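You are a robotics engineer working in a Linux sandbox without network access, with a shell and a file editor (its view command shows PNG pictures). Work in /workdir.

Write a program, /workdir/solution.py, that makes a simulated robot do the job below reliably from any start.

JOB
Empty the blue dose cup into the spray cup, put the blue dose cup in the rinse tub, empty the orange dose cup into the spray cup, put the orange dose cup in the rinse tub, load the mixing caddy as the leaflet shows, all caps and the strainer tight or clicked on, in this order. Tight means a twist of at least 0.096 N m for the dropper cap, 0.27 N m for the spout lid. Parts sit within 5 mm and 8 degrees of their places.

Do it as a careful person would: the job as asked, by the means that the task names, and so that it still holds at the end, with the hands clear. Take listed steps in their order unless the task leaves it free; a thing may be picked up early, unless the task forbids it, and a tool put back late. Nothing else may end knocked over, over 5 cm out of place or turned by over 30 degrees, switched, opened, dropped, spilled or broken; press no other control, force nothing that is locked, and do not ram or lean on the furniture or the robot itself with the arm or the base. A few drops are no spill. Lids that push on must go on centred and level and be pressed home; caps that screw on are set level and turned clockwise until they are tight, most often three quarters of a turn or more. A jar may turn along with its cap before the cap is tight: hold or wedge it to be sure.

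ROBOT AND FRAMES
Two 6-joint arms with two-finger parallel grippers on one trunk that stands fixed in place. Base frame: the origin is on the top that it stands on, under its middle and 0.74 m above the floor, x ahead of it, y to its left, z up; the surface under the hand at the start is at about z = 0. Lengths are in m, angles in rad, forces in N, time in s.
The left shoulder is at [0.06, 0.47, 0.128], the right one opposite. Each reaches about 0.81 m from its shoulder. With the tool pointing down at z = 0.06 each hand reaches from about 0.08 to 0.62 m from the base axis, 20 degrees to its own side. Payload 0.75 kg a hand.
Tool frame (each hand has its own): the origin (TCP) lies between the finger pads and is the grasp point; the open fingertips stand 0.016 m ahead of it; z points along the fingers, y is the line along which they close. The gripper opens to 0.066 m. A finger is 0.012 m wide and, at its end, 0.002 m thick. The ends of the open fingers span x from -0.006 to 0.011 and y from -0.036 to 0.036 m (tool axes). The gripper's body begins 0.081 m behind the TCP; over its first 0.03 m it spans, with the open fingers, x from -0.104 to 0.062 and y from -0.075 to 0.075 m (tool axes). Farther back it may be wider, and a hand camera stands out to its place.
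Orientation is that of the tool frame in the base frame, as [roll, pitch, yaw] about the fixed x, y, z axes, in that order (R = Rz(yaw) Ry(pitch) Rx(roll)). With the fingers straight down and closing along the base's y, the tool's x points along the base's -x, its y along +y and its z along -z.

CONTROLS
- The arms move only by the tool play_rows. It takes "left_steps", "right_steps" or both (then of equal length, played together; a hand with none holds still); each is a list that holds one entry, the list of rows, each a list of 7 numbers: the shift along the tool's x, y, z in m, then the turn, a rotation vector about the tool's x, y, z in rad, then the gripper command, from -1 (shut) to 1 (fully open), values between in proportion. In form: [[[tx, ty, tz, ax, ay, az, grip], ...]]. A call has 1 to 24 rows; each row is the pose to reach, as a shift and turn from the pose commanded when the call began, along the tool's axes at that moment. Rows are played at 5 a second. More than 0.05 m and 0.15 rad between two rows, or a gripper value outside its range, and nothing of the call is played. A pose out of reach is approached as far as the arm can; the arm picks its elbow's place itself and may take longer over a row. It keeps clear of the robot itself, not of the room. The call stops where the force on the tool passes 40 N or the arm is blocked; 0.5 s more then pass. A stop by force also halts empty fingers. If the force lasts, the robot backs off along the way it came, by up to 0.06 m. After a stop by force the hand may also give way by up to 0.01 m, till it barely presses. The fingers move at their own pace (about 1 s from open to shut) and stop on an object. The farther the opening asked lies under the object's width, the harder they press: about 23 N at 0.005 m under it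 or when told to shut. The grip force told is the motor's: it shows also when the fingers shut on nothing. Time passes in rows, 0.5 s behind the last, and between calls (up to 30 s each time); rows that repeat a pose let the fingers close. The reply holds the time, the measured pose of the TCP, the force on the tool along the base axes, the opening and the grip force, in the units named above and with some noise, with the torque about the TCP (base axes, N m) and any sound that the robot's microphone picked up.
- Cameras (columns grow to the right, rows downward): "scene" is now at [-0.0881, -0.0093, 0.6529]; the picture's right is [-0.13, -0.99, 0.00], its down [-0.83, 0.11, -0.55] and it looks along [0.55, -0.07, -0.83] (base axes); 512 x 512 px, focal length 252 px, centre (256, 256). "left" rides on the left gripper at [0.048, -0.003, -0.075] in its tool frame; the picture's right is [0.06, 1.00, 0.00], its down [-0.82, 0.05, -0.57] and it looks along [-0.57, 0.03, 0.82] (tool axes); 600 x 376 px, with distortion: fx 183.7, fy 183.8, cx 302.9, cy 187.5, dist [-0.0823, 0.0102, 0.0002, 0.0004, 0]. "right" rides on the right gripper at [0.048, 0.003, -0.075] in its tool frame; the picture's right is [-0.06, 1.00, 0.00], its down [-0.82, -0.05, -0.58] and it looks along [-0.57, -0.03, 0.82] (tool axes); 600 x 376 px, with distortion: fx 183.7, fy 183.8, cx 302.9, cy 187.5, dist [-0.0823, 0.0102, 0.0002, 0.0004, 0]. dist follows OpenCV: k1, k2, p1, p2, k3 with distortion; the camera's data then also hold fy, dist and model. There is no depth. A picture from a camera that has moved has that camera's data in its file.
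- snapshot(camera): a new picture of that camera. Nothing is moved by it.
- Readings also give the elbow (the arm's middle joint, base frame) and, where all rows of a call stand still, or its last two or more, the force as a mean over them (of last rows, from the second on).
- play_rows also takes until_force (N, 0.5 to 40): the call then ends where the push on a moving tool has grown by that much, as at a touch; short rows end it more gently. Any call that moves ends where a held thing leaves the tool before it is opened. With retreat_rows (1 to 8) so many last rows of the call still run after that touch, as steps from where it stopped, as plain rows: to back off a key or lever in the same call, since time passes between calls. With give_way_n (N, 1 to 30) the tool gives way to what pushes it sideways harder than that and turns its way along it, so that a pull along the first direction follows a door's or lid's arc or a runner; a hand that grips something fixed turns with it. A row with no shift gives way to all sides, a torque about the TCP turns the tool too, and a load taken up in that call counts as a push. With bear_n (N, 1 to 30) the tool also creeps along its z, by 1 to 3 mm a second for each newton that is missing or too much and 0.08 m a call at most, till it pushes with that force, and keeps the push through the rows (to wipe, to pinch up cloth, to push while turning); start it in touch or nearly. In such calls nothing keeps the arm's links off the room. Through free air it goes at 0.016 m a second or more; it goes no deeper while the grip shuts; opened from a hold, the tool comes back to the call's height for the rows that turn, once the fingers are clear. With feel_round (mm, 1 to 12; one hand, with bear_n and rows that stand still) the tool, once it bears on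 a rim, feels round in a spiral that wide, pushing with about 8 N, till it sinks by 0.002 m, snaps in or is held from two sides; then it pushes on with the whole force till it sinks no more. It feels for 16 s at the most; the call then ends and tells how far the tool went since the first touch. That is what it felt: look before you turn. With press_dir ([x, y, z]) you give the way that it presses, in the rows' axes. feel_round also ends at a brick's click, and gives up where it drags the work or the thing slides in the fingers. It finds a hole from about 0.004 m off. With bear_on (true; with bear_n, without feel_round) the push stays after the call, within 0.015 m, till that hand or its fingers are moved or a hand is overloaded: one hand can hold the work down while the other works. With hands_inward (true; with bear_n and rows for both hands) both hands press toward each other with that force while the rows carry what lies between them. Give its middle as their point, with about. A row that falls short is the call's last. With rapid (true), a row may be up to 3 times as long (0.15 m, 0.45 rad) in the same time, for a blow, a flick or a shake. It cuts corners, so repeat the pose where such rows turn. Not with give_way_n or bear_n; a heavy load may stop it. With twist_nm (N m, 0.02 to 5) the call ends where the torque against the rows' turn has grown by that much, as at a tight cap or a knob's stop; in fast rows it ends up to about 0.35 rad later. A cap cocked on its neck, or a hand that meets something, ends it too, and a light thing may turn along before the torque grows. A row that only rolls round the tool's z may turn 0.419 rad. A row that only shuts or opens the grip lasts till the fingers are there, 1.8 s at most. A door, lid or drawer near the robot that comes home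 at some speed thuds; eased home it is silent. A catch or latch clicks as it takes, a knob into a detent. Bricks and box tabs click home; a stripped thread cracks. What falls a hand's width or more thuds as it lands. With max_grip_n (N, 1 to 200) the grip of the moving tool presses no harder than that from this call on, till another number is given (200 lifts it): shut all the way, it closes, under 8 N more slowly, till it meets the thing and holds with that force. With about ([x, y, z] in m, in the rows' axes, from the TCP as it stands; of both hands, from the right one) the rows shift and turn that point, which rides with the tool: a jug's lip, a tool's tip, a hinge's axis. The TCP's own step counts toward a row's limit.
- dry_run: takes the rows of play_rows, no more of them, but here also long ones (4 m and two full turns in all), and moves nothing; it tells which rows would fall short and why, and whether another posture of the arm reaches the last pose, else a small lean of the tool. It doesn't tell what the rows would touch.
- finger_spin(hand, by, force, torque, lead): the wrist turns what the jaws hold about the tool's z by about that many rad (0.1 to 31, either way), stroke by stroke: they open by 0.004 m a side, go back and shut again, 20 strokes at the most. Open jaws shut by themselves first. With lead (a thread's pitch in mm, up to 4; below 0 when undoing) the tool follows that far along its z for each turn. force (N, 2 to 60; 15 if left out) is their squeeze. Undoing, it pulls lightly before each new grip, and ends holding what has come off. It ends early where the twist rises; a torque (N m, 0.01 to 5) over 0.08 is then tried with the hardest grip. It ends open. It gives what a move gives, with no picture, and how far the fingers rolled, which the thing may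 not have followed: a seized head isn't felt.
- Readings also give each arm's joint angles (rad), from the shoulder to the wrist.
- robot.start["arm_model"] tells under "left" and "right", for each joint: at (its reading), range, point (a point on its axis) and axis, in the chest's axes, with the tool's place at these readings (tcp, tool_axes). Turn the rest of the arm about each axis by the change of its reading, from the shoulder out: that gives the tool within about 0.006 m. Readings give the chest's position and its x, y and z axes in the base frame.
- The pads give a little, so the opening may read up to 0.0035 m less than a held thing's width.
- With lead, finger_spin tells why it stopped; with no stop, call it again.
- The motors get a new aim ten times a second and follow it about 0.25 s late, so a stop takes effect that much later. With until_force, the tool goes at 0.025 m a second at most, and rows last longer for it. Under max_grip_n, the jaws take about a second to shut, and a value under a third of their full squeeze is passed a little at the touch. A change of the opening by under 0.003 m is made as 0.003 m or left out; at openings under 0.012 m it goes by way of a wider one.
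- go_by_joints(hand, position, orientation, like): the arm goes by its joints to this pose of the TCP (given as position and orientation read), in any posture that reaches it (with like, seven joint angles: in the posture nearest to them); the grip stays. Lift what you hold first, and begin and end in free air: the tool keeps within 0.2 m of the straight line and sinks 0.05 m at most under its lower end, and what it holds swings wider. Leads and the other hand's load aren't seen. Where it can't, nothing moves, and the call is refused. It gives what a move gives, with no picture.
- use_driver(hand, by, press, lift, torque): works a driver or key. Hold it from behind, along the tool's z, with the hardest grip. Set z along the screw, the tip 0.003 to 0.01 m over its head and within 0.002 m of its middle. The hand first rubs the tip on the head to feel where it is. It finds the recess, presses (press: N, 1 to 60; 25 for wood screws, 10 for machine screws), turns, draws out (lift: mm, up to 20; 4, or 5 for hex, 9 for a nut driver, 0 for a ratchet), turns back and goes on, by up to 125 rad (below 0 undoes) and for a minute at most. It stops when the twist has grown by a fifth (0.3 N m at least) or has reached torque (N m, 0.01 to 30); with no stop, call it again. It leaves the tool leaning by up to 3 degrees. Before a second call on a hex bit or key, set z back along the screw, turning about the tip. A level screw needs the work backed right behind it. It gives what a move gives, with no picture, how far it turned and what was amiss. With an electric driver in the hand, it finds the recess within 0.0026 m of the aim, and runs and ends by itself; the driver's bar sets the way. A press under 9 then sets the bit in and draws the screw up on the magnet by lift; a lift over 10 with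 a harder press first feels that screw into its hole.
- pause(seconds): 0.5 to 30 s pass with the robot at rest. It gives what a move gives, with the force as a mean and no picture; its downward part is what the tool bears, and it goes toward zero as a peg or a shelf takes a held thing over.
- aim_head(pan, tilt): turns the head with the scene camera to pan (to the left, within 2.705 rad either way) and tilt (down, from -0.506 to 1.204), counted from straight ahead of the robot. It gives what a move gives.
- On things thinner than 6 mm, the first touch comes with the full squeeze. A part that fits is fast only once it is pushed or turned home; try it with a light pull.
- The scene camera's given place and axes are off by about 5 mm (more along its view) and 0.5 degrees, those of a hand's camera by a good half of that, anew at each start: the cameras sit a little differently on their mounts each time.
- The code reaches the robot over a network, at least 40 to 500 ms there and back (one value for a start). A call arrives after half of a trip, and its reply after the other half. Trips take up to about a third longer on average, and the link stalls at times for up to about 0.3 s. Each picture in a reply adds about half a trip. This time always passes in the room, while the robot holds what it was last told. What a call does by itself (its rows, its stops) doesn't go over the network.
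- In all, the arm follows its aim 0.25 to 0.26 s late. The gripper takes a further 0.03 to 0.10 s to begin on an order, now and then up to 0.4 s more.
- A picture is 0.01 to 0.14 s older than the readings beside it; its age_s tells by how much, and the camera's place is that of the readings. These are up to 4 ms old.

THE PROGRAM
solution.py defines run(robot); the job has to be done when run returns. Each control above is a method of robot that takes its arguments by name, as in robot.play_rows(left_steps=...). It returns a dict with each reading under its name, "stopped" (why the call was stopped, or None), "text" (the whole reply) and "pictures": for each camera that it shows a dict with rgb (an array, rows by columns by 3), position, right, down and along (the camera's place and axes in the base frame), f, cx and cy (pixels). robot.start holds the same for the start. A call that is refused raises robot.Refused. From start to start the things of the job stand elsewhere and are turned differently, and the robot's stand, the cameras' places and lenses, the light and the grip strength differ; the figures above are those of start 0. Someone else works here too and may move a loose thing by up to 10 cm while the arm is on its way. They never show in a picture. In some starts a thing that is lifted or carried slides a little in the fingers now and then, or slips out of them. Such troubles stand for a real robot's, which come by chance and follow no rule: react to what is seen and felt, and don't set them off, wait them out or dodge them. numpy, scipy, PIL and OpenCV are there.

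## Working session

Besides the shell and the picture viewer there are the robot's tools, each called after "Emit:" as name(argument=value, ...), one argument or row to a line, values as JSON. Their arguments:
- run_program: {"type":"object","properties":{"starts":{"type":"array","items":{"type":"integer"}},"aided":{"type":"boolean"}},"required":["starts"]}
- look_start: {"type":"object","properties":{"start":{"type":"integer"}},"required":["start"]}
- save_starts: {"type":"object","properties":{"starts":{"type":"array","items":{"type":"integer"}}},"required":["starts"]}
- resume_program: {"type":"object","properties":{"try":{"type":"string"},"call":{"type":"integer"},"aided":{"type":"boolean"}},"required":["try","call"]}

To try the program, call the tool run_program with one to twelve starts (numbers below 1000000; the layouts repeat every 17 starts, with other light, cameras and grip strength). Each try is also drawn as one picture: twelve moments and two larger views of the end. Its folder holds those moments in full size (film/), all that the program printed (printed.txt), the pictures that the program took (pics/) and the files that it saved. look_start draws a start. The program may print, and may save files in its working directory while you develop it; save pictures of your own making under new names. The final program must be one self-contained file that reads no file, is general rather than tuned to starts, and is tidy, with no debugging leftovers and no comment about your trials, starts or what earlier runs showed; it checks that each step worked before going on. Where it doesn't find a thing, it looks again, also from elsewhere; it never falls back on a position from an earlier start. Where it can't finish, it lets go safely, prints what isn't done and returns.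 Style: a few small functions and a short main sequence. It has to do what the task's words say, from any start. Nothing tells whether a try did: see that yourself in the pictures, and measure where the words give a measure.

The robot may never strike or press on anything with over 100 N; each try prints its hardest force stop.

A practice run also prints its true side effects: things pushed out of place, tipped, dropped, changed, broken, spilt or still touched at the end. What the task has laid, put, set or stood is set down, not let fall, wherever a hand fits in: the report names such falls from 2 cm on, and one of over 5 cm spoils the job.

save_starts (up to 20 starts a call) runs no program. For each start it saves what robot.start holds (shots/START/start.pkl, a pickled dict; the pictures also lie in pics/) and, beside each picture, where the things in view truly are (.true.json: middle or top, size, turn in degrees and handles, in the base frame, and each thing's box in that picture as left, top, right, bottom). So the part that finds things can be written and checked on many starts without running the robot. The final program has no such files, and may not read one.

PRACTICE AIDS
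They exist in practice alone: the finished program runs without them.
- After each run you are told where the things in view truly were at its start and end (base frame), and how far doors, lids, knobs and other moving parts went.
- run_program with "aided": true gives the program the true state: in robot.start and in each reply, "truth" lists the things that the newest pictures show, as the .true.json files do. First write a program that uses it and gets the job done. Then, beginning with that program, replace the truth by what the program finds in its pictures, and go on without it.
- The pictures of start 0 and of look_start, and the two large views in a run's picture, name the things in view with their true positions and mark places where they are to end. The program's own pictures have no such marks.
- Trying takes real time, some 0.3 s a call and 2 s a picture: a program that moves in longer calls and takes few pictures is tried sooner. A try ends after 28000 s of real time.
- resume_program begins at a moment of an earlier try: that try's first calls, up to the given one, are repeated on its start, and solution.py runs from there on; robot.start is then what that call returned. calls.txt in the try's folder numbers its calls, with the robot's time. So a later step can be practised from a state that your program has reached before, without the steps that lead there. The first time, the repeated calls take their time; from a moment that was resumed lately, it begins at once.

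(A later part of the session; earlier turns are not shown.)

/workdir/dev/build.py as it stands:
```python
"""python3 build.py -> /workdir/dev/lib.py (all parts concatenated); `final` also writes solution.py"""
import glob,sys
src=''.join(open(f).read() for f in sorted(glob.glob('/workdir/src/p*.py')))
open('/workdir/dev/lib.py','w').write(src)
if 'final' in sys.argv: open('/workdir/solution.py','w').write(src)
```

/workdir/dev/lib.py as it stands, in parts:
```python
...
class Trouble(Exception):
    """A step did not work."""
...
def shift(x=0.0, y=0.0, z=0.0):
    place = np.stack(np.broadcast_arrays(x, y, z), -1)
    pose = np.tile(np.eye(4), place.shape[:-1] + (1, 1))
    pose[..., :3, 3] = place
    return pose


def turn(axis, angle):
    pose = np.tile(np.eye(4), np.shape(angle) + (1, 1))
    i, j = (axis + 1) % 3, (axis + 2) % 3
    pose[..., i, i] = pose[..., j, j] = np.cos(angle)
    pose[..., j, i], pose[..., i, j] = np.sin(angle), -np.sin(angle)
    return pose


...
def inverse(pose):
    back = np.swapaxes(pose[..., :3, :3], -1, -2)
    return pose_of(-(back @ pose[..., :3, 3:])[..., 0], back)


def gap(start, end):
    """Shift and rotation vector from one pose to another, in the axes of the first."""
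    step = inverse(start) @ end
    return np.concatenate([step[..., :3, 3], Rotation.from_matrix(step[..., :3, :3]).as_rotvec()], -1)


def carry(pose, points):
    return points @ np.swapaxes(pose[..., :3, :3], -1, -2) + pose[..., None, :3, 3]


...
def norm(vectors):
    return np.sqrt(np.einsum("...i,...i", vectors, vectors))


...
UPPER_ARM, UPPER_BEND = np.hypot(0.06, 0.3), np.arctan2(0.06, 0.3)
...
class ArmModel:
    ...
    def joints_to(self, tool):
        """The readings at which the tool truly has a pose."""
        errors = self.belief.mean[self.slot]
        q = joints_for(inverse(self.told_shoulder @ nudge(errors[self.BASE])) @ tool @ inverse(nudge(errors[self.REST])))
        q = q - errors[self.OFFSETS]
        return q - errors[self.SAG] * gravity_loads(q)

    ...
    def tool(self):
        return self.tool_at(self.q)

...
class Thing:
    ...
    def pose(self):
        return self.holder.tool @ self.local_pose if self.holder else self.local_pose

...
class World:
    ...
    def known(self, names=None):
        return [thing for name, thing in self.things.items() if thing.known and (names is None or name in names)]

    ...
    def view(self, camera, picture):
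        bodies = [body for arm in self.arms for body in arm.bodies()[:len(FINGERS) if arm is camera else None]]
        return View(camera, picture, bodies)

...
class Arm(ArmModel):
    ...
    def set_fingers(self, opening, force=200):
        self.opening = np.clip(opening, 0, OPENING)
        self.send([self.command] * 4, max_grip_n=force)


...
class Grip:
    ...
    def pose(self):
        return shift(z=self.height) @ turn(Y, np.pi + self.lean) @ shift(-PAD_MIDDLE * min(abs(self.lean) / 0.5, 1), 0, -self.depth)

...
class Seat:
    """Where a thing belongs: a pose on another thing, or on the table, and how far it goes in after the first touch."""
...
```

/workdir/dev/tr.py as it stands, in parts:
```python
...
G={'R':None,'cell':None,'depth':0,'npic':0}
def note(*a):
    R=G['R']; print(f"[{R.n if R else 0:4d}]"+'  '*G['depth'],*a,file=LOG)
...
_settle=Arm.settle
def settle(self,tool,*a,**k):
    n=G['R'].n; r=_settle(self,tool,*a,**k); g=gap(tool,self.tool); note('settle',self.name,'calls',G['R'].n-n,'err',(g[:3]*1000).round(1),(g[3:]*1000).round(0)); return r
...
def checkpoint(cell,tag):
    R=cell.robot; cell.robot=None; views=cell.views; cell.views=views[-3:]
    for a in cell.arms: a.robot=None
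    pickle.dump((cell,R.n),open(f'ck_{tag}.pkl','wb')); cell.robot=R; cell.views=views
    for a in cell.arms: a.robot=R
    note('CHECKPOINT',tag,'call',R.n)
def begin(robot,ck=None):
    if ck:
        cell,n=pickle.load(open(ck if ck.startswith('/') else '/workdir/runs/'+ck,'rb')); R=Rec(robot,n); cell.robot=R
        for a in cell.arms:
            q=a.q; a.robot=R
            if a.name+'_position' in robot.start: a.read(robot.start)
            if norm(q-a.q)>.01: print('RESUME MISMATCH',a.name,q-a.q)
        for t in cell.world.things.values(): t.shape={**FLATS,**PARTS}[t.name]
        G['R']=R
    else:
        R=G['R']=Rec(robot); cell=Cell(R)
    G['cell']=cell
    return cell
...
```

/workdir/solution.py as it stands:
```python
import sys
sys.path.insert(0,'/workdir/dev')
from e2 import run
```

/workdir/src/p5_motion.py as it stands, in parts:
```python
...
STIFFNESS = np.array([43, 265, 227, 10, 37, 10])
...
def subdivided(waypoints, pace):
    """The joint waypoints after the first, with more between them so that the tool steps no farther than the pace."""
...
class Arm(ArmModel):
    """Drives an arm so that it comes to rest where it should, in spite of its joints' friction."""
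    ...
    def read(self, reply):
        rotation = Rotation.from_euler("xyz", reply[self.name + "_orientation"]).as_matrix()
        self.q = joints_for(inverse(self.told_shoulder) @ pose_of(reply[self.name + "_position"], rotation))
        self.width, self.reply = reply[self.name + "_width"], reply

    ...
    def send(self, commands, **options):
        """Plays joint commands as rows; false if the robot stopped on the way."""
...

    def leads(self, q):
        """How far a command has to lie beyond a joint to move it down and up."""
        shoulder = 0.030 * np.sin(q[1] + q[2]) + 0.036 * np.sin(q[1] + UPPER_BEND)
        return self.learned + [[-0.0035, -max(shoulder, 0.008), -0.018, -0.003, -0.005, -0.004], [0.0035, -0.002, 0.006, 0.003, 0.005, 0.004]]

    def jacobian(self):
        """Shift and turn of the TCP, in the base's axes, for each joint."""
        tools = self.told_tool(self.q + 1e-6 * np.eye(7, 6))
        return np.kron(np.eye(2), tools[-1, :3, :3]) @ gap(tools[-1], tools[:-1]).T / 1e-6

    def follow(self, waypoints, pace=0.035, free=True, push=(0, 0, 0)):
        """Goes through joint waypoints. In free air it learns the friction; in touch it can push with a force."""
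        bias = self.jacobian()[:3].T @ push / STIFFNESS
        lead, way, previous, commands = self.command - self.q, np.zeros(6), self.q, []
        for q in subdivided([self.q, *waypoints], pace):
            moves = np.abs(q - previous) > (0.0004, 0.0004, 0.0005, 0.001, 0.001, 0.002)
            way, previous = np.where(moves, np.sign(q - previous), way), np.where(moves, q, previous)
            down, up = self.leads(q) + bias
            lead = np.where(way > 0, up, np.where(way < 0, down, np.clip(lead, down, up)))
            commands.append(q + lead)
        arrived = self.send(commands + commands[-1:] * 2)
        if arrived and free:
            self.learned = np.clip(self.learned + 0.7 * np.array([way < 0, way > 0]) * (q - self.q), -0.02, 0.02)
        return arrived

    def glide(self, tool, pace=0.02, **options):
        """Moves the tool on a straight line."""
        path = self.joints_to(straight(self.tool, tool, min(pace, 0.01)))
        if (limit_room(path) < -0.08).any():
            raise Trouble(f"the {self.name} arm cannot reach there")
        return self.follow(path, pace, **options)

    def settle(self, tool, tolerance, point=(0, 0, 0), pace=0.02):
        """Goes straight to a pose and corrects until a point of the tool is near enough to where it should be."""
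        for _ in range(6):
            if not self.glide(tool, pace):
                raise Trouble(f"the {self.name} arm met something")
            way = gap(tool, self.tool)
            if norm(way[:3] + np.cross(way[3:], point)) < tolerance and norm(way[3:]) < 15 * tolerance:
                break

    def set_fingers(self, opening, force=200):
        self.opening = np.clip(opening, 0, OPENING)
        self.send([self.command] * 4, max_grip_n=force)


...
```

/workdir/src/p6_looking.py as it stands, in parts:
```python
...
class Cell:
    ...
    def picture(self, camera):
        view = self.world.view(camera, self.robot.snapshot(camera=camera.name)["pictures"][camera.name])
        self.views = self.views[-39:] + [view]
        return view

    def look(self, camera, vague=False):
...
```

```bash
cd /workdir/runs/009_start0; cat out.txt | cut -c1-260; ls ov
```

```text
[  95] plan_move  blue cap seat(gloss,[ 0.377 -0.104  0.117])
[  95]  -> (right,grip(h11,l0),P[-0.    -0.     0.019])
[  95] pick  right blue cap grip(h11,l0) P[-0.    -0.     0.019]
[  97]   look right dtool [ 0.6 -0.1  0.1] leaea:17
[  99]   settle right calls 2 err [-1.1  0.1 -0.7] [ 0. -9.  1.]
[ 100]   look right dtool [0.1 0.  0.1] leaea:18
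[ 104]   settle right calls 4 err [-0.3 -0.1  0.3] [2. 2. 2.]
[ 105]   fingers right (0,200) -> 0.0259 22.8 moved [-0.   0.1 -0. ]
[ 107]   look right dtool [ 0.  -0.2 -0.2] leaea:34 bluue:84
[ 107] (array([-2.2, -2.2, -0.2]), 'tilt', 0, np.float64(0.8)) [ 0.     -0.0002 -0.0001  0.0005  0.0056  0.5218]
[ 107] [ 0.8501  0.4514  1.1349 -0.0108  1.5913 -2.8041]
[ 110] look right dtool [-0.   0.1  0.5] spout:49 bluue:67
[ 110] (array([-1.9, -1.8,  0.4]), 'tilt', 0, np.float64(0.5)) (array([-3.3, -1.9, -0.5]), 'tilt', 0, np.float64(0.7))
[ 112] look left dtool [0.  0.2 0.1] bluse:52 bluue:82
[ 112] (array([-1.1, -1.8,  0.1]), 'tilt', 0, np.float64(0.6))
[ 118] settle right calls 6 err [-0.   1.4 -0.6] [1. 2. 1.]
[ 119] look left dtool [-0.  -0.1 -0.1] bluse:52 bluue:88
[ 120] look right dtool [0.3 0.3 0. ] spout:43 bluue:95
[ 120] (array([-2.6, -1.7,  0.1]), 'tilt', 0, np.float64(0.7)) (array([-3.1, -1.7, -0.6]), 'tilt', 0, np.float64(0.5))
[ 126] settle right calls 6 err [-0.5  0.2 -0.8] [0. 0. 1.]
[ 126] CHECKPOINT hover call 126
[ 127] h 9.0 [ 0.4 -0.4 10.7 -1.4 -0.7 -1.9] [0.0, -0.7, 2.9] [ 2. -0. -5. -0. -2. -1.]
[ 128] h 6.0 [-1.5 -1.2  6.7 -0.3 -2.3 -1.9] [-0.9, 0.1, 2.6] [ 1. -9.  6. -3. -6. -4.]
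[ 129] h 3.0 [-1.2 -1.6  6.3  0.4  0.6  4.1] [3.8, 4.3, 0.0] [  2. -48.  12.  -0. -12.  -0.]
[ 130] look left dtool [ 0.  -0.1 -0.1] bluse:50 bluue:87
[ 130] ([0.375, -0.105, 0.067], -56.0, 0, {'foot_top_z': [0.008, 0.126]}) ([0.376, -0.104, 0.132], -99.0, 0, {'foot_top_z': [0.123, 0.142]})
[ 130] CHECKPOINT touch call 130
[ 131] roll -2.41 [-0.2 -0.7  4.6] [8.5, 11.7, 1.4] [-0.21, 0.11, 0.03] [  1. -44.  -1.  -0.  -2.   6.]
[ 132]       ([0.374, -0.105, 0.067], -56.0, 0, {'foot_top_z': [0.008, 0.126]}) ([0.375, -0.105, 0.13], -121.0, 0, {'foot_top_z': [0.121, 0.14]})
[ 133] roll -2.01 [-0.1 -0.3  4.9] [7.9, 7.4, -1.8] [0.11, -0.09, 0.0] [  1. -41.  -4.   0.   1.   5.]
[ 134]       ([0.374, -0.105, 0.067], -56.0, 0, {'foot_top_z': [0.008, 0.126]}) ([0.375, -0.105, 0.131], -144.0, 0, {'foot_top_z': [0.121, 0.14]})
[ 135] roll -1.61 [0.2 0.1 5.3] [8.3, 8.7, 0.9] [0.02, 0.05, 0.04] [  2. -41.  -3.  -0.  -1.   5.]
[ 136]       ([0.374, -0.105, 0.067], -56.0, 0, {'foot_top_z': [0.008, 0.126]}) ([0.375, -0.105, 0.131], -167.0, 0, {'foot_top_z': [0.122, 0.141]})
[ 137] roll -1.21 [0.5 0.2 5.7] [4.1, 3.5, -2.6] [0.14, -0.02, -0.01] [  1. -39.  -4.   2.  -0.   5.]
[ 138]       ([0.374, -0.105, 0.067], -56.0, 0, {'foot_top_z': [0.008, 0.126]}) ([0.375, -0.105, 0.132], 170.0, 0, {'foot_top_z': [0.122, 0.141]})
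[ 139] roll -0.81 [1.1 0.2 6.1] [6.6, 6.6, -1.8] [0.09, -0.06, 0.02] [  1. -38.  -6.   1.   1.   5.]
[ 140]       ([0.374, -0.105, 0.067], -56.0, 0, {'foot_top_z': [0.008, 0.126]}) ([0.374, -0.105, 0.132], 147.0, 0, {'foot_top_z': [0.122, 0.142]})
[ 141] roll -0.41 [ 1.8 -0.1  6.5] [1.0, 1.8, -2.4] [0.13, -0.21, 0.04] [  0. -38.  -4.   0.  -2.   4.]
[ 142]       ([0.374, -0.105, 0.067], -56.0, 0, {'foot_top_z': [0.008, 0.126]}) ([0.374, -0.105, 0.132], 124.0, 0, {'foot_top_z': [0.123, 0.142]})
[ 143] roll -0.01 [ 1.9 -0.3  6.8] [6.0, 6.1, -0.1] [-0.04, 0.02, 0.02] [ -0. -36.  -7.   1.   1.   4.]
[ 144]       ([0.374, -0.105, 0.067], -56.0, 0, {'foot_top_z': [0.008, 0.126]}) ([0.374, -0.105, 0.133], 101.0, 0, {'foot_top_z': [0.123, 0.142]})
[ 145] roll 0.39 [ 1.8 -0.8  7.1] [1.8, 1.1, -2.5] [0.08, -0.06, 0.02] [ -0. -36.  -5.   2.   0.   3.]
[ 146]       ([0.374, -0.105, 0.067], -56.0, 0, {'foot_top_z': [0.008, 0.126]}) ([0.374, -0.105, 0.133], 78.0, 0, {'foot_top_z': [0.124, 0.143]})
[ 147] roll 0.79 [ 1.4 -1.5  7.7] [6.4, 7.2, 3.0] [-0.17, 0.19, 0.02] [ -0. -35.  -5.   1.   2.   5.]
[ 148]       ([0.374, -0.105, 0.067], -56.0, 0, {'foot_top_z': [0.008, 0.126]}) ([0.374, -0.105, 0.133], 56.0, 0, {'foot_top_z': [0.124, 0.143]})
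[ 149] roll 1.19 [ 1.4 -2.   7.7] [7.8, 10.4, 3.0] [-0.15, 0.01, 0.01] [  1. -34.  -7.  -3.   6.   8.]
[ 150]       ([0.374, -0.105, 0.067], -56.0, 0, {'foot_top_z': [0.008, 0.126]}) ([0.374, -0.104, 0.133], 33.0, 1, {'foot_top_z': [0.124, 0.143]})
[ 151] roll 1.59 [ 1.6 -2.1  7.8] [2.3, 2.4, -2.2] [0.13, -0.18, 0.02] [  1. -33.  -8.  -3.   4.   8.]
[ 152]       ([0.374, -0.105, 0.067], -56.0, 0, {'foot_top_z': [0.008, 0.126]}) ([0.374, -0.104, 0.134], 10.0, 0, {'foot_top_z': [0.124, 0.143]})
[ 153] roll 1.99 [ 1.8 -0.6  8.5] [-3.6, -4.6, -4.9] [0.2, -0.18, 0.03] [  0. -33.  -6.   0.  -4.   4.]
[ 154]       ([0.374, -0.105, 0.067], -56.0, 0, {'foot_top_z': [0.008, 0.126]}) ([0.373, -0.106, 0.134], -13.0, 0, {'foot_top_z': [0.125, 0.144]})
[ 155] roll 2.39 [ 0.8 -1.6  8.7] [5.4, 5.9, 0.5] [-0.16, 0.22, 0.03] [  0. -32.  -6.  -1.   2.   3.]
[ 156]       ([0.374, -0.105, 0.067], -56.0, 0, {'foot_top_z': [0.008, 0.126]}) ([0.374, -0.105, 0.135], -36.0, 0, {'foot_top_z': [0.125, 0.144]})
[ 157] roll 2.79 [ 0.5 -1.8  9. ] [2.5, 2.8, -0.3] [-0.07, -0.03, 0.01] [  0. -32.  -5.  -1.   2.   7.]
[ 158]       ([0.374, -0.105, 0.067], -56.0, 0, {'foot_top_z': [0.008, 0.126]}) ([0.374, -0.104, 0.135], -59.0, 0, {'foot_top_z': [0.125, 0.145]})
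[ 158] CHECKPOINT turned call 158
0097_right.jpg
0100_right.jpg
0107_right.jpg
0110_right.jpg
0112_left.jpg
0119_left.jpg
0120_right.jpg
0130_left.jpg
```

```bash
cd /workdir; python3 - <<'EOF'
p='/workdir/src/p5_motion.py'; s=open(p).read()
a=s.index('    def leads(self, q):'); b=s.index('    def jacobian')
s=s[:a]+'''    def lead(self, q, way):
        """How far a command has to lie beyond each joint to move it down (-1), to hold it (0) or to move it up (1)."""
        shoulder = max(0.030 * np.sin(q[1] + q[2]) + 0.036 * np.sin(q[1] + UPPER_BEND), 0.008)
        sag = np.array([0, -0.001 - shoulder / 2, -0.006, 0, 0, 0]) + self.learned[0]
        friction = np.array([0.0035, shoulder / 2 - 0.001, 0.012, 0.003, 0.005, 0.004]) + self.learned[1]
        return sag + way * friction

'''+s[b:]
a=s.index('    def follow(self'); b=s.index('    def glide')
s=s[:a]+'''    def follow(self, waypoints, pace=0.035, free=True, push=None, **options):
        """Goes through joint waypoints. In free air it learns the friction; in touch it can keep pushing with a force."""
        bias = 0 if push is None else self.jacobian()[:3].T @ push / STIFFNESS
        least = np.array([0.5, 0.7, 0.7, 1, 1, 2]) * (0.001 if push is None else 0.004)
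        way, previous, commands = np.zeros(6), self.q, []
        for q in subdivided([self.q, *waypoints], pace):
            moves = np.abs(q - previous) > least
            way, previous = np.where(moves, np.sign(q - previous), way), np.where(moves, q, previous)
            commands.append(q + self.lead(q, way) + bias)
        arrived = self.send(commands + commands[-1:] * 2 + [q + self.lead(q, 0) + bias], **options)
        if arrived and free and push is None:
            self.learned = np.clip(self.learned + np.array([0.45 * way ** 2, 0.2 * way]) * (q - self.q), [[-0.04], [-0.003]], [[0.04], [0.004]])
        return arrived

'''+s[b:]
a=s.index('    def settle(self'); b=s.index('    def set_fingers')
s=s[:a]+'''    def settle(self, tool, tolerance, point=(0, 0, 0), pace=0.02):
        """Goes straight to a pose and corrects until a point of the tool is near enough to where it should be; height counts half."""
        for _ in range(6):
            if not self.glide(tool, pace):
                raise Trouble(f"the {self.name} arm met something")
            miss = carry(self.tool, np.array([point])) - carry(tool, np.array([point]))
            if norm(miss[0] * (1, 1, 0.5)) < tolerance and norm(gap(tool, self.tool)[3:]) < 15 * tolerance:
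                break

'''+s[b:]
open(p,'w').write(s)
p='/workdir/src/p6_looking.py'; s=open(p).read()
s=s.replace('''        view = self.world.view(camera, self.robot.snapshot(camera=camera.name)["pictures"][camera.name])
''','''        view = self.world.view(camera, self.robot.snapshot(camera=camera.name)["pictures"][camera.name])
        if camera in self.arms:
            camera.q = view.setting
''')
open(p,'w').write(s)
p='/workdir/dev/tr.py'; s=open(p).read()
s+='''
_follow=Arm.follow
def follow(self,waypoints,*a,**k):
    q0=self.q; le=self.learned.copy(); r=_follow(self,waypoints,*a,**k)
    if r and k.get('free',True) and k.get('push') is None:
        held=[t.name for t in G['cell'].world.known() if t.holder is self] if G['cell'] else []
        pickle.dump((self.name,q0,np.array(waypoints),self.q,le,held),open('moves.pkl','ab'))
    return r
Arm.follow=follow
def tr(n): x=G['R'].truth.get(n); return x and (x['centre'],x['yaw'],x['tilt'],x.get('foot_top_z'))
'''
s=s.replace("            q=a.q; a.robot=R\n","            q=a.q; a.robot=R; a.learned=np.clip(a.learned,-.003,.003) if 'old' in G else a.learned\n").replace("norm(q-a.q)>.01","norm(q-a.q)>.03")
open(p,'w').write(s)
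EOF
cd dev; python3 build.py
cat > e3.py <<'EOF'
from tr import *
@guarded
def run(robot):
    G['old']=1
    cell=begin(robot,'009_start0/ck_touch.pkl'); w=cell.world
    L,arm=cell.arms
    t=w['blue cap']; b=w['gloss']; seat=Seat(b,shift(z=.118-.010),.010)
    def st(tag):
        g=gap(seat.pose,t.pose); ax=inverse(seat.pose)[:3,:3]@t.pose[:3,2]
        note(tag,arm.q[5].round(3),(g[:3]*1000).round(1),(ax[:2]*1000).round(),arm.reply[arm.name+'_contact_force'],arm.reply[arm.name+'_ft_torque'],(1000*(arm.command-arm.q)).round(0))
        cell.picture(w.head); note('     ',tr('gloss'),tr('blue cap'))
    F=np.array([0,0,-12.]); q=arm.q.copy()
    arm.follow([q],push=F); st('push')
    for i in range(14):
        q=arm.q.copy() if i==0 else q
        q[5]+=.4; arm.follow([q],push=F); st('roll')
        if i==3: checkpoint(cell,'part')
    checkpoint(cell,'turned')
EOF
sed -i 's/from e[0-9]* import/from e3 import/' ../solution.py
```

```text
(no output)
```

Emit:
resume_program(
  try="009_start0",
  call=130,
  aided=true,
)

```text
start 0: the program ran to its end; ended at 300 s after 30 calls; force stops 0; side effects: mx gloss cap is still touched; picture: runs/010_start0/film.png
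truly, at the start (base frame, m): blue dose cup middle [0.354, 0.075, 0.03], turned -21.0 degrees; spray cup middle [0.48, 0.043, 0.045], turned 119.0 degrees; rinse tub inside top [0.322, 0.349, 0.004], turned -71.0 degrees; orange dose cup middle [0.566, 0.284, 0.022], turned -128.0 degrees; mixing caddy middle [0.336, -0.1, 0.016], turned -90.0 degrees; reducer dropper middle [0.458, -0.338, 0.082], turned 135.0 degrees; gloss dropper middle [0.333, -0.378, 0.067], turned -90.0 degrees; paint dropper middle [0.266, -0.489, 0.049], turned -98.0 degrees; dropper cap middle [0.509, -0.433, 0.01], turned 20.0 degrees; dropper cap middle [0.245, -0.295, 0.018], turned 90.0 degrees; dropper cap middle [0.475, -0.137, 0.01], turned -108.0 degrees; spout lid middle [0.194, 0.203, 0.022], turned -176.0 degrees; paint strainer middle [0.234, -0.04, 0.007], turned -22.0 degrees; dust cap middle [0.565, 0.18, 0.014], turned -24.0 degrees; cup board middle [0.336, 0.15, 0.004], turned -90.0 degrees; polishing cloth middle [0.338, -0.624, 0.017], its own corners [[0.346, -0.633, 0.001], [0.391, -0.539, 0.001], [0.364, -0.552, 0.034], [0.264, -0.756, 0.001]], 26% lying open
truly, at the end (base frame, m): blue dose cup middle [0.354, 0.075, 0.03], turned -21.0 degrees; spray cup middle [0.48, 0.043, 0.045], turned 119.0 degrees; rinse tub inside top [0.322, 0.349, 0.004], turned -71.0 degrees; orange dose cup middle [0.566, 0.284, 0.022], turned -128.0 degrees; mixing caddy middle [0.336, -0.1, 0.016], turned -90.0 degrees; reducer dropper middle [0.458, -0.338, 0.082], turned 135.0 degrees; gloss dropper middle [0.372, -0.106, 0.067], turned -172.0 degrees; paint dropper middle [0.266, -0.489, 0.049], turned -98.0 degrees; dropper cap middle [0.509, -0.433, 0.01], turned 20.0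 degrees; dropper cap middle [0.372, -0.105, 0.123], turned -62.0 degrees; dropper cap middle [0.475, -0.137, 0.01], turned -108.0 degrees; spout lid middle [0.194, 0.203, 0.022], turned -176.0 degrees; paint strainer middle [0.234, -0.04, 0.007], turned -22.0 degrees; cup board middle [0.336, 0.15, 0.004], turned -90.0 degrees; mixing leaflet middle [0.626, -0.1, 0.133], turned -90.0 degrees; bottle board middle [0.336, -0.34, 0.004], turned -90.0 degrees
real 26 cpu 1 calls 160
```

```bash
cd /workdir/runs/010_start0; cat out.txt | cut -c1-260
```

```text
[ 131] push -2.805 [0.3 1.6 4.7] [ 4. -2.] [1.9, 1.6, 3.3] [0.01, -0.13, 0.03] [ 2. -4.  6.  2. -1. -1.]
[ 132]       ([0.374, -0.105, 0.067], -56.0, 0, [0.008, 0.126]) ([0.374, -0.104, 0.13], -99.0, 1, [0.121, 0.14])
[ 133] roll -2.406 [-2.1  1.8 -1.1] [20.  2.] [6.5, 7.5, 9.6] [-0.13, 0.18, 0.02] [  2. -10.   0.  -1.   0.   2.]
[ 134]       ([0.372, -0.105, 0.067], -57.0, 1, [0.008, 0.126]) ([0.372, -0.105, 0.125], -122.0, 1, [0.115, 0.134])
[ 135] roll -2.006 [-1.6  2.2 -1. ] [17.  6.] [6.9, 6.8, 8.8] [0.07, -0.07, 0.0] [ 1. -9. -1.  0.  4.  2.]
[ 136]       ([0.373, -0.105, 0.067], -64.0, 1, [0.008, 0.127]) ([0.373, -0.104, 0.125], -145.0, 1, [0.115, 0.134])
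[ 137] roll -1.605 [-2.4  2.1 -1. ] [23.  9.] [7.2, 8.0, 12.9] [-0.11, 0.25, 0.0] [ 1. -8. -2.  1.  4.  0.]
[ 138]       ([0.372, -0.105, 0.067], -75.0, 1, [0.008, 0.127]) ([0.372, -0.104, 0.125], -168.0, 1, [0.115, 0.134])
[ 139] roll -1.207 [-2.5  1.9 -0.8] [26. 12.] [3.2, 0.9, 2.0] [-0.08, -0.1, 0.03] [ 0. -8. -1.  4.  3.  2.]
[ 140]       ([0.372, -0.106, 0.068], -79.0, 1, [0.008, 0.127]) ([0.372, -0.105, 0.125], 169.0, 1, [0.115, 0.134])
[ 140] CHECKPOINT part call 140
[ 141] roll -0.807 [-3.1  0.6 -1.3] [35. 12.] [-2.8, -5.7, -0.8] [0.08, -0.26, 0.02] [ 3. -9. -1.  4. -1.  3.]
[ 142]       ([0.373, -0.106, 0.067], -84.0, 0, [0.008, 0.126]) ([0.373, -0.106, 0.124], 146.0, 0, [0.115, 0.134])
[ 143] roll -0.403 [-3.2  1.6 -1.9] [39.  9.] [5.7, 4.6, 7.3] [-0.06, 0.19, 0.0] [  2. -11.  -1.   3.  -0.  -1.]
[ 144]       ([0.372, -0.106, 0.067], -102.0, 0, [0.008, 0.126]) ([0.372, -0.105, 0.124], 122.0, 0, [0.114, 0.134])
[ 145] roll -0.001 [-3.2  2.9 -1.5] [39.  3.] [4.4, 4.4, 5.8] [-0.08, -0.06, -0.01] [ 1. -9. -2.  1.  2. -3.]
[ 146]       ([0.372, -0.105, 0.067], -108.0, 1, [0.008, 0.127]) ([0.372, -0.104, 0.124], 99.0, 1, [0.114, 0.134])
[ 147] roll 0.396 [-3.2  2.9 -1.4] [38. -2.] [-0.8, -1.4, 1.0] [-0.08, -0.11, -0.03] [ 1. -7. -6.  1.  5.  0.]
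[ 148]       ([0.372, -0.105, 0.067], -118.0, 1, [0.008, 0.127]) ([0.372, -0.105, 0.124], 76.0, 1, [0.114, 0.134])
[ 149] roll 0.795 [-4.   3.8 -1.8] [41. -7.] [0.4, -0.9, 1.3] [-0.08, 0.16, 0.01] [ 0. -8. -5. -1.  1.  1.]
[ 150]       ([0.372, -0.106, 0.068], -124.0, 2, [0.008, 0.127]) ([0.37, -0.104, 0.124], 53.0, 2, [0.114, 0.134])
[ 151] roll 1.196 [-2.9  4.6 -1. ] [ 34. -13.] [0.3, -0.3, 0.7] [0.03, 0.08, -0.03] [-0. -7. -4. -3.  4. -0.]
[ 152]       ([0.372, -0.105, 0.068], -130.0, 2, [0.009, 0.128]) ([0.371, -0.103, 0.125], 30.0, 2, [0.115, 0.135])
[ 153] roll 1.596 [-2.8  4.1 -1.6] [ 32. -13.] [5.3, 5.4, 2.8] [-0.01, 0.11, -0.03] [ 0. -8. -4. -2.  3.  0.]
[ 154]       ([0.372, -0.105, 0.068], -147.0, 2, [0.008, 0.127]) ([0.371, -0.104, 0.124], 7.0, 2, [0.114, 0.134])
[ 155] roll 1.998 [-2.   4.1 -1.9] [ 24. -11.] [1.2, -0.7, 5.0] [-0.03, -0.05, 0.02] [-1. -8. -4.  2.  7. -2.]
[ 156]       ([0.372, -0.105, 0.068], -148.0, 2, [0.008, 0.127]) ([0.371, -0.104, 0.124], -16.0, 2, [0.114, 0.134])
[ 157] roll 2.396 [-2.   2.  -1.4] [23. -9.] [1.7, 0.9, 1.4] [-0.27, 0.01, -0.02] [ 3. -8. -4.  2.  3. -0.]
[ 158]       ([0.372, -0.106, 0.068], -153.0, 1, [0.009, 0.127]) ([0.372, -0.105, 0.124], -39.0, 1, [0.114, 0.134])
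[ 159] roll 2.794 [-1.5  2.  -2.2] [20. -8.] [4.8, 4.5, 5.9] [-0.06, 0.09, 0.01] [  3. -10.  -3.   1.   4.   1.]
[ 160]       ([0.372, -0.106, 0.067], -172.0, 1, [0.008, 0.127]) ([0.372, -0.105, 0.123], -62.0, 1, [0.113, 0.133])
[ 160] CHECKPOINT turned call 160
```

```bash
cd /workdir/dev; cat > e4.py <<'EOF'
from tr import *
@guarded
def run(robot):
    cell=begin(robot,'010_start0/ck_turned.pkl'); w=cell.world
    L,arm=cell.arms
    t=w['blue cap']; b=w['gloss']; x,y,r,f=HOLES['gloss']; base=w['caddy'].pose@shift(x,y,f)
    def st(tag):
        g=gap(base,arm.tool); ax=-inverse(base)[:3,:3]@arm.tool[:3,2]
        s=f"{tag} {arm.q[5]:.2f} {(g[:3]*1000).round(1)} {(ax[:2]*1000).round()} F{arm.reply[arm.name+'_contact_force']} Tz{arm.reply[arm.name+'_ft_torque'][2]} {(1000*(arm.command-arm.q)).round(0)}"
        cell.picture(w.head); note(s,tr('gloss')[:3],tr('blue cap')[:2],tr('caddy')[:2])
    def regrip(lean,heading):
        arm.follow([arm.q]); arm.set_fingers(.036); q=arm.q.copy(); q[5]=-2.7; arm.follow([q])
        arm.settle(tools(0,0,-2.7),.001); arm.set_fingers(0)
    def tools(lean,heading,roll):
        axis=base@turn(Z,heading)@turn(Y,lean)@turn(Z,-heading)
        T=axis@shift(z=.125)@turn(Y,np.pi); q=arm.joints_to(T); return T@turn(Z,roll-q[5])
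    for lean,Fl,Fd in ((0,0,25),(4*DEG,4,6)):
        heading=np.pi
        regrip(0,0); st('regrip')
        F=base[:3,:3]@np.array([Fl*np.cos(heading),Fl*np.sin(heading),-Fd])
        for roll in np.arange(-2.7,2.8,.6):
            arm.follow([arm.joints_to(tools(lean,heading,roll))],push=F); st(f'F{Fl},{Fd}')
        checkpoint(cell,f'F{Fl}')
EOF
sed -i 's/from e[0-9]* import/from e4 import/' ../solution.py
```

```text
(no output)
```

Emit:
resume_program(
  try="010_start0",
  call=160,
  aided=true,
)

```text
start 0: the program ran to its end; ended at 396 s after 60 calls; force stops 0; side effects: mx gloss cap is still touched; picture: runs/011_start0/film.png
truly, at the start (base frame, m): blue dose cup middle [0.354, 0.075, 0.03], turned -21.0 degrees; spray cup middle [0.48, 0.043, 0.045], turned 119.0 degrees; rinse tub inside top [0.322, 0.349, 0.004], turned -71.0 degrees; orange dose cup middle [0.566, 0.284, 0.022], turned -128.0 degrees; mixing caddy middle [0.336, -0.1, 0.016], turned -90.0 degrees; reducer dropper middle [0.458, -0.338, 0.082], turned 135.0 degrees; gloss dropper middle [0.333, -0.378, 0.067], turned -90.0 degrees; paint dropper middle [0.266, -0.489, 0.049], turned -98.0 degrees; dropper cap middle [0.509, -0.433, 0.01], turned 20.0 degrees; dropper cap middle [0.245, -0.295, 0.018], turned 90.0 degrees; dropper cap middle [0.475, -0.137, 0.01], turned -108.0 degrees; spout lid middle [0.194, 0.203, 0.022], turned -176.0 degrees; paint strainer middle [0.234, -0.04, 0.007], turned -22.0 degrees; dust cap middle [0.565, 0.18, 0.014], turned -24.0 degrees; cup board middle [0.336, 0.15, 0.004], turned -90.0 degrees; polishing cloth middle [0.338, -0.624, 0.017], its own corners [[0.346, -0.633, 0.001], [0.391, -0.539, 0.001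], [0.364, -0.552, 0.034], [0.264, -0.756, 0.001]], 26% lying open
truly, at the end (base frame, m): blue dose cup middle [0.354, 0.075, 0.03], turned -21.0 degrees; spray cup middle [0.48, 0.043, 0.045], turned 119.0 degrees; rinse tub inside top [0.322, 0.349, 0.004], turned -71.0 degrees; orange dose cup middle [0.566, 0.284, 0.022], turned -128.0 degrees; mixing caddy middle [0.295, -0.078, 0.016], turned -87.0 degrees; reducer dropper middle [0.458, -0.338, 0.082], turned 135.0 degrees; gloss dropper middle [0.335, -0.085, 0.068], turned -80.0 degrees; paint dropper middle [0.266, -0.489, 0.049], turned -98.0 degrees; dropper cap middle [0.509, -0.433, 0.01], turned 20.0 degrees; dropper cap middle [0.336, -0.087, 0.121], turned 52.0 degrees; dropper cap middle [0.475, -0.137, 0.01], turned -108.0 degrees; spout lid middle [0.194, 0.203, 0.022], turned -176.0 degrees; paint strainer middle [0.191, -0.033, 0.007], turned -6.0 degrees; cup board middle [0.336, 0.15, 0.004], turned -90.0 degrees; mixing leaflet middle [0.626, -0.1, 0.133], turned -90.0 degrees; bottle board middle [0.336, -0.34, 0.004], turned -90.0 degrees
real 56 cpu 1 calls 220
```

```bash
cd /workdir/runs/011_start0; cat out.txt | cut -c1-260
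```

```text
[ 162] fingers right (0.036) -> 0.036 0.2 moved [ 0.  -0.2 -0.1]
[ 168] settle right calls 3 err [ 0.3 -0.3 -0.2] [-1.  2. -3.]
[ 169] fingers right (0) -> 0.0259 22.7 moved [-0.2 -0.5 -0.1]
[ 170] regrip -2.70 [ -0.2   0.8 125.3] [ 1. -2.] F[-1.6, -2.3, -0.3] Tz0.01 [  1. -25.  -8.  -0.   3.   2.] ([0.372, -0.105, 0.067], -173.0, 1) ([0.372, -0.105, 0.123], -62.0) ([0.336, -0.1, 0.016], -90.0)
[ 172] F0,25 -2.70 [ -0.3  -0.8 120.4] [4. 1.] F[6.2, 4.3, 18.9] Tz-0.02 [ 2. 19. 10.  6.  9.  0.] ([0.372, -0.106, 0.067], -173.0, 0) ([0.371, -0.106, 0.123], -61.0) ([0.336, -0.1, 0.016], -90.0)
[ 174] F0,25 -2.10 [ -0.   -2.2 119.3] [9. 5.] F[4.6, 1.6, 17.0] Tz0.01 [ 5. 17.  9.  5.  5.  1.] ([0.372, -0.106, 0.067], -173.0, 0) ([0.372, -0.106, 0.123], -95.0) ([0.336, -0.1, 0.016], -90.0)
[ 176] F0,25 -1.50 [ -1.2  -2.8 118.8] [11. 10.] F[0.2, -2.6, 14.3] Tz0.0 [ 3. 17.  7.  6.  0.  1.] ([0.372, -0.106, 0.067], -173.0, 0) ([0.372, -0.105, 0.122], -129.0) ([0.336, -0.1, 0.016], -90.0)
[ 178] F0,25 -0.90 [ -2.5  -3.1 118. ] [18. 12.] F[-3.9, -7.3, 11.5] Tz0.0 [ 3. 16.  6.  4. -4.  1.] ([0.372, -0.105, 0.067], -173.0, 0) ([0.372, -0.105, 0.122], -163.0) ([0.336, -0.1, 0.016], -90.0)
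[ 180] F0,25 -0.30 [ -3.6  -2.2 115.4] [17. 11.] F[5.0, 5.4, 19.0] Tz-0.01 [ 1. 16. -3.  2.  6.  2.] ([0.372, -0.105, 0.067], -173.0, 0) ([0.372, -0.105, 0.122], 163.0) ([0.336, -0.1, 0.016], -90.0)
[ 182] F0,25 0.30 [ -4.5  -2.4 114.6] [21. 16.] F[-5.3, -6.4, 10.5] Tz-0.03 [-0. 14. -2.  2. -0. -2.] ([0.373, -0.106, 0.067], -180.0, 0) ([0.373, -0.106, 0.122], 129.0) ([0.336, -0.1, 0.016], -90.0)
[ 184] F0,25 0.90 [ -4.8  -0.7 114.2] [24. 12.] F[-3.9, -5.2, 7.7] Tz-0.04 [-1. 10.  2. -2. -0. -2.] ([0.373, -0.106, 0.067], 174.0, 0) ([0.372, -0.106, 0.121], 95.0) ([0.336, -0.1, 0.016], -90.0)
[ 186] F0,25 1.50 [ -4.3  -0.5 114.1] [24. 11.] F[-0.6, 0.0, 8.3] Tz-0.02 [-1.  9.  4. -6. -0.  0.] ([0.372, -0.107, 0.067], 160.0, 0) ([0.372, -0.107, 0.121], 62.0) ([0.335, -0.101, 0.016], -90.0)
[ 188] F0,25 2.10 [ -3.   -0.9 114.2] [17. 14.] F[2.2, 2.9, 12.1] Tz0.06 [-1.  9.  5.  1.  1.  5.] ([0.372, -0.108, 0.067], 134.0, 1) ([0.372, -0.109, 0.121], 27.0) ([0.335, -0.101, 0.016], -90.0)
[ 190] F0,25 2.70 [ -2.6  -1.2 114.2] [19. 12.] F[5.1, 5.2, 13.6] Tz0.07 [ 1.  9.  5.  2.  3. -0.] ([0.372, -0.108, 0.067], 111.0, 1) ([0.371, -0.109, 0.121], -7.0) ([0.335, -0.101, 0.016], -90.0)
[ 190] CHECKPOINT F0 call 190
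[ 192] fingers right (0.036) -> 0.036 0.1 moved [ 0.1 -0.  -0.1]
[ 198] settle right calls 3 err [-0.3 -0.9  0.6] [ 5. -2.  2.]
[ 199] fingers right (0) -> 0.0259 23.3 moved [-0.   0.1  0. ]
[ 200] regrip -2.70 [ -0.6   0.6 124.4] [ 4. -3.] F[5.2, 4.8, 2.2] Tz-0.01 [  1. -26.  -2.  -2.  -1.  -1.] ([0.372, -0.106, 0.067], 111.0, 1) ([0.371, -0.105, 0.121], -7.0) ([0.335, -0.101, 0.016], -90.0)
[ 202] F4,6 -2.70 [-28.7   8.7 125.6] [-27. -18.] F[5.8, -0.2, 7.9] Tz-0.04 [ 8. -2. -6. 17. -0. -2.] ([0.352, -0.097, 0.069], 116.0, 8) ([0.344, -0.097, 0.123], -5.0) ([0.32, -0.094, 0.016], -88.0)
[ 204] F4,6 -2.10 [-33.2  15.4 123.6] [ -8. -30.] F[1.7, 0.9, 5.0] Tz-0.03 [  3. -14.   6.  -1.  -2.  -1.] ([0.343, -0.089, 0.068], 118.0, 4) ([0.339, -0.089, 0.122], -38.0) ([0.307, -0.087, 0.016], -86.0)
[ 206] F4,6 -1.50 [-34.4  15.9 123. ] [-10. -29.] F[5.7, 9.0, 9.8] Tz0.0 [ -1. -13.   2.  -1.   1.  -1.] ([0.343, -0.089, 0.068], 108.0, 5) ([0.339, -0.087, 0.122], -72.0) ([0.307, -0.087, 0.016], -86.0)
[ 208] F4,6 -0.90 [-34.2  15.3 122.6] [ -8. -30.] F[0.8, 0.1, 0.0] Tz-0.02 [  2. -12.  -0.  -3.   2.   0.] ([0.343, -0.09, 0.069], 89.0, 3) ([0.34, -0.087, 0.122], -106.0) ([0.306, -0.088, 0.016], -86.0)
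[ 210] F4,6 -0.30 [-38.7  18.1 122.3] [  2. -33.] F[-0.2, 4.2, 5.2] Tz0.03 [ -5. -13.  -0. -13.  -0.   3.] ([0.335, -0.087, 0.068], 60.0, 3) ([0.337, -0.085, 0.121], -139.0) ([0.293, -0.086, 0.016], -86.0)
[ 212] F4,6 0.30 [-39.3  19.5 123.1] [ -3. -34.] F[0.8, 4.8, 5.4] Tz-0.01 [-10. -13.   2. -10.   1.  -5.] ([0.332, -0.085, 0.069], 39.0, 7) ([0.338, -0.084, 0.122], -174.0) ([0.287, -0.082, 0.016], -86.0)
[ 214] F4,6 0.90 [-39.   20.4 123.8] [ -6. -34.] F[-2.9, 1.4, 2.8] Tz0.04 [-11. -14.   7.  -7.  -1.  -1.] ([0.329, -0.082, 0.07], 13.0, 10) ([0.338, -0.085, 0.122], 153.0) ([0.283, -0.077, 0.016], -86.0)
[ 216] F4,6 1.49 [-38.7  17.7 122.6] [ -1. -28.] F[-4.4, -0.3, 3.2] Tz0.09 [ -7. -13.   2.  -7.  -4.  10.] ([0.329, -0.083, 0.07], -9.0, 11) ([0.338, -0.088, 0.122], 123.0) ([0.283, -0.077, 0.016], -86.0)
[ 218] F4,6 2.09 [-38.9  17.5 122.2] [  3. -29.] F[-4.5, -0.5, 0.8] Tz0.06 [ -6. -14.   2. -11.  -6.   5.] ([0.333, -0.084, 0.069], -44.0, 7) ([0.337, -0.089, 0.122], 88.0) ([0.29, -0.077, 0.016], -86.0)
[ 220] F4,6 2.70 [-38.7  19.  122.5] [ -3. -32.] F[0.6, 3.9, 2.3] Tz0.02 [ -8. -14.   3.  -9.  -1.  -2.] ([0.335, -0.085, 0.068], -80.0, 3) ([0.336, -0.087, 0.121], 52.0) ([0.295, -0.078, 0.016], -87.0)
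[ 220] CHECKPOINT F4 call 220
```

```bash
cd /workdir/dev; python3 - <<'EOF'
from dv import *
L=pickle.load(open('../runs/011_start0/log.pkl','rb'))
print(L[-2][2].keys()); print(L[-2][2]['text'])
print({k for n,_,r in L for k in r})
import collections
print(collections.Counter(l.split(':')[0][:40] for n,_,r in L[1:] for l in r['text'].split('\n')).most_common())
EOF
ls ../runs/011_start0/film | head -20
```

```text
dict_keys(['stopped', 'text', 'clock', 'left_position', 'left_orientation', 'left_contact_force', 'left_ft_torque', 'left_width', 'left_finger_force', 'left_joint angles', 'left_elbow', 'right_position', 'right_orientation', 'right_contact_force', 'right_ft_torque', 'right_width', 'right_finger_force', 'right_joint angles', 'right_elbow', "right joints allow a turn about the tool's z of", 'chest position', 'chest axes', 'head pan, tilt', 'truth'])
clock: 396.1
left_position: [0.395, 0.0311, 0.1926]
left_orientation: [-2.066, -0.012, 3.131]
left_contact_force: [0.0, -0.3, -0.4]
left_ft_torque: [0.04, 0.02, -0.01]
left_width: 0.066
left_finger_force: 0.1
left_joint angles: [0.661, 0.311, 0.0, 1.628, 1.225, 0.845, -0.054]
left_elbow: [0.177, 0.379, 0.3952]
right_position: [0.3386, -0.0929, 0.1277]
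right_orientation: [-3.13, 0.015, 1.372]
right_contact_force: [0.6, 3.9, 2.3]
right_ft_torque: [-0.04, 0.32, 0.02]
right_width: 0.0259
right_finger_force: 22.5
right_joint angles: [0.932, 0.421, 0.0, 1.319, 0.005, 1.421, 2.7]
right_elbow: [0.1648, -0.3281, 0.378]
right joints allow a turn about the tool's z of: [0.349, -5.76]
chest position: [-0.0001, -0.0, 0.1279]
chest axes: [[1.0, 0.0, 0.0], [0.0, 1.0, 0.0], [0.0, 0.0, 1.0]]
head pan, tilt: [-0.129, 0.986]
{"right joints allow a turn about the tool's z of", 'right_orientation', 'arm_model', 'stopped', 'right_joint angles', 'left_orientation', 'left_joint angles', 'right_elbow', 'chest axes', 'right_mean force', 'right_ft_torque', 'left_width', 'taken', 'left_finger_force', 'right_width', 'pictures', 'left_position', 'right_contact_force', 'truth', 'right_position', 'left_elbow', 'text', 'head pan, tilt', 'chest position', 'right_finger_force', 'left_contact_force', 'left_ft_torque', 'left_mean force', 'clock'}
[('clock', 38), ('left_position', 38), ('left_orientation', 38), ('left_contact_force', 38), ('left_ft_torque', 38), ('left_width', 38), ('left_finger_force', 38), ('left_joint angles', 38), ('left_elbow', 38), ('right_position', 38), ('right_orientation', 38), ('right_contact_force', 38), ('right_ft_torque', 38), ('right_width', 38), ('right_finger_force', 38), ('right_joint angles', 38), ('right_elbow', 38), ('right joints allow a turn about the tool', 38), ('chest position', 38), ('chest axes', 38), ('head pan, tilt', 38), ('taken', 22), ('left_mean force', 7), ('right_mean force', 7)]
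00_266s.png
01_299s.png
02_322s.png
03_329s.png
04_334s.png
05_342s.png
06_347s.png
07_372s.png
08_377s.png
09_385s.png
10_391s.png
11_396s.png
```

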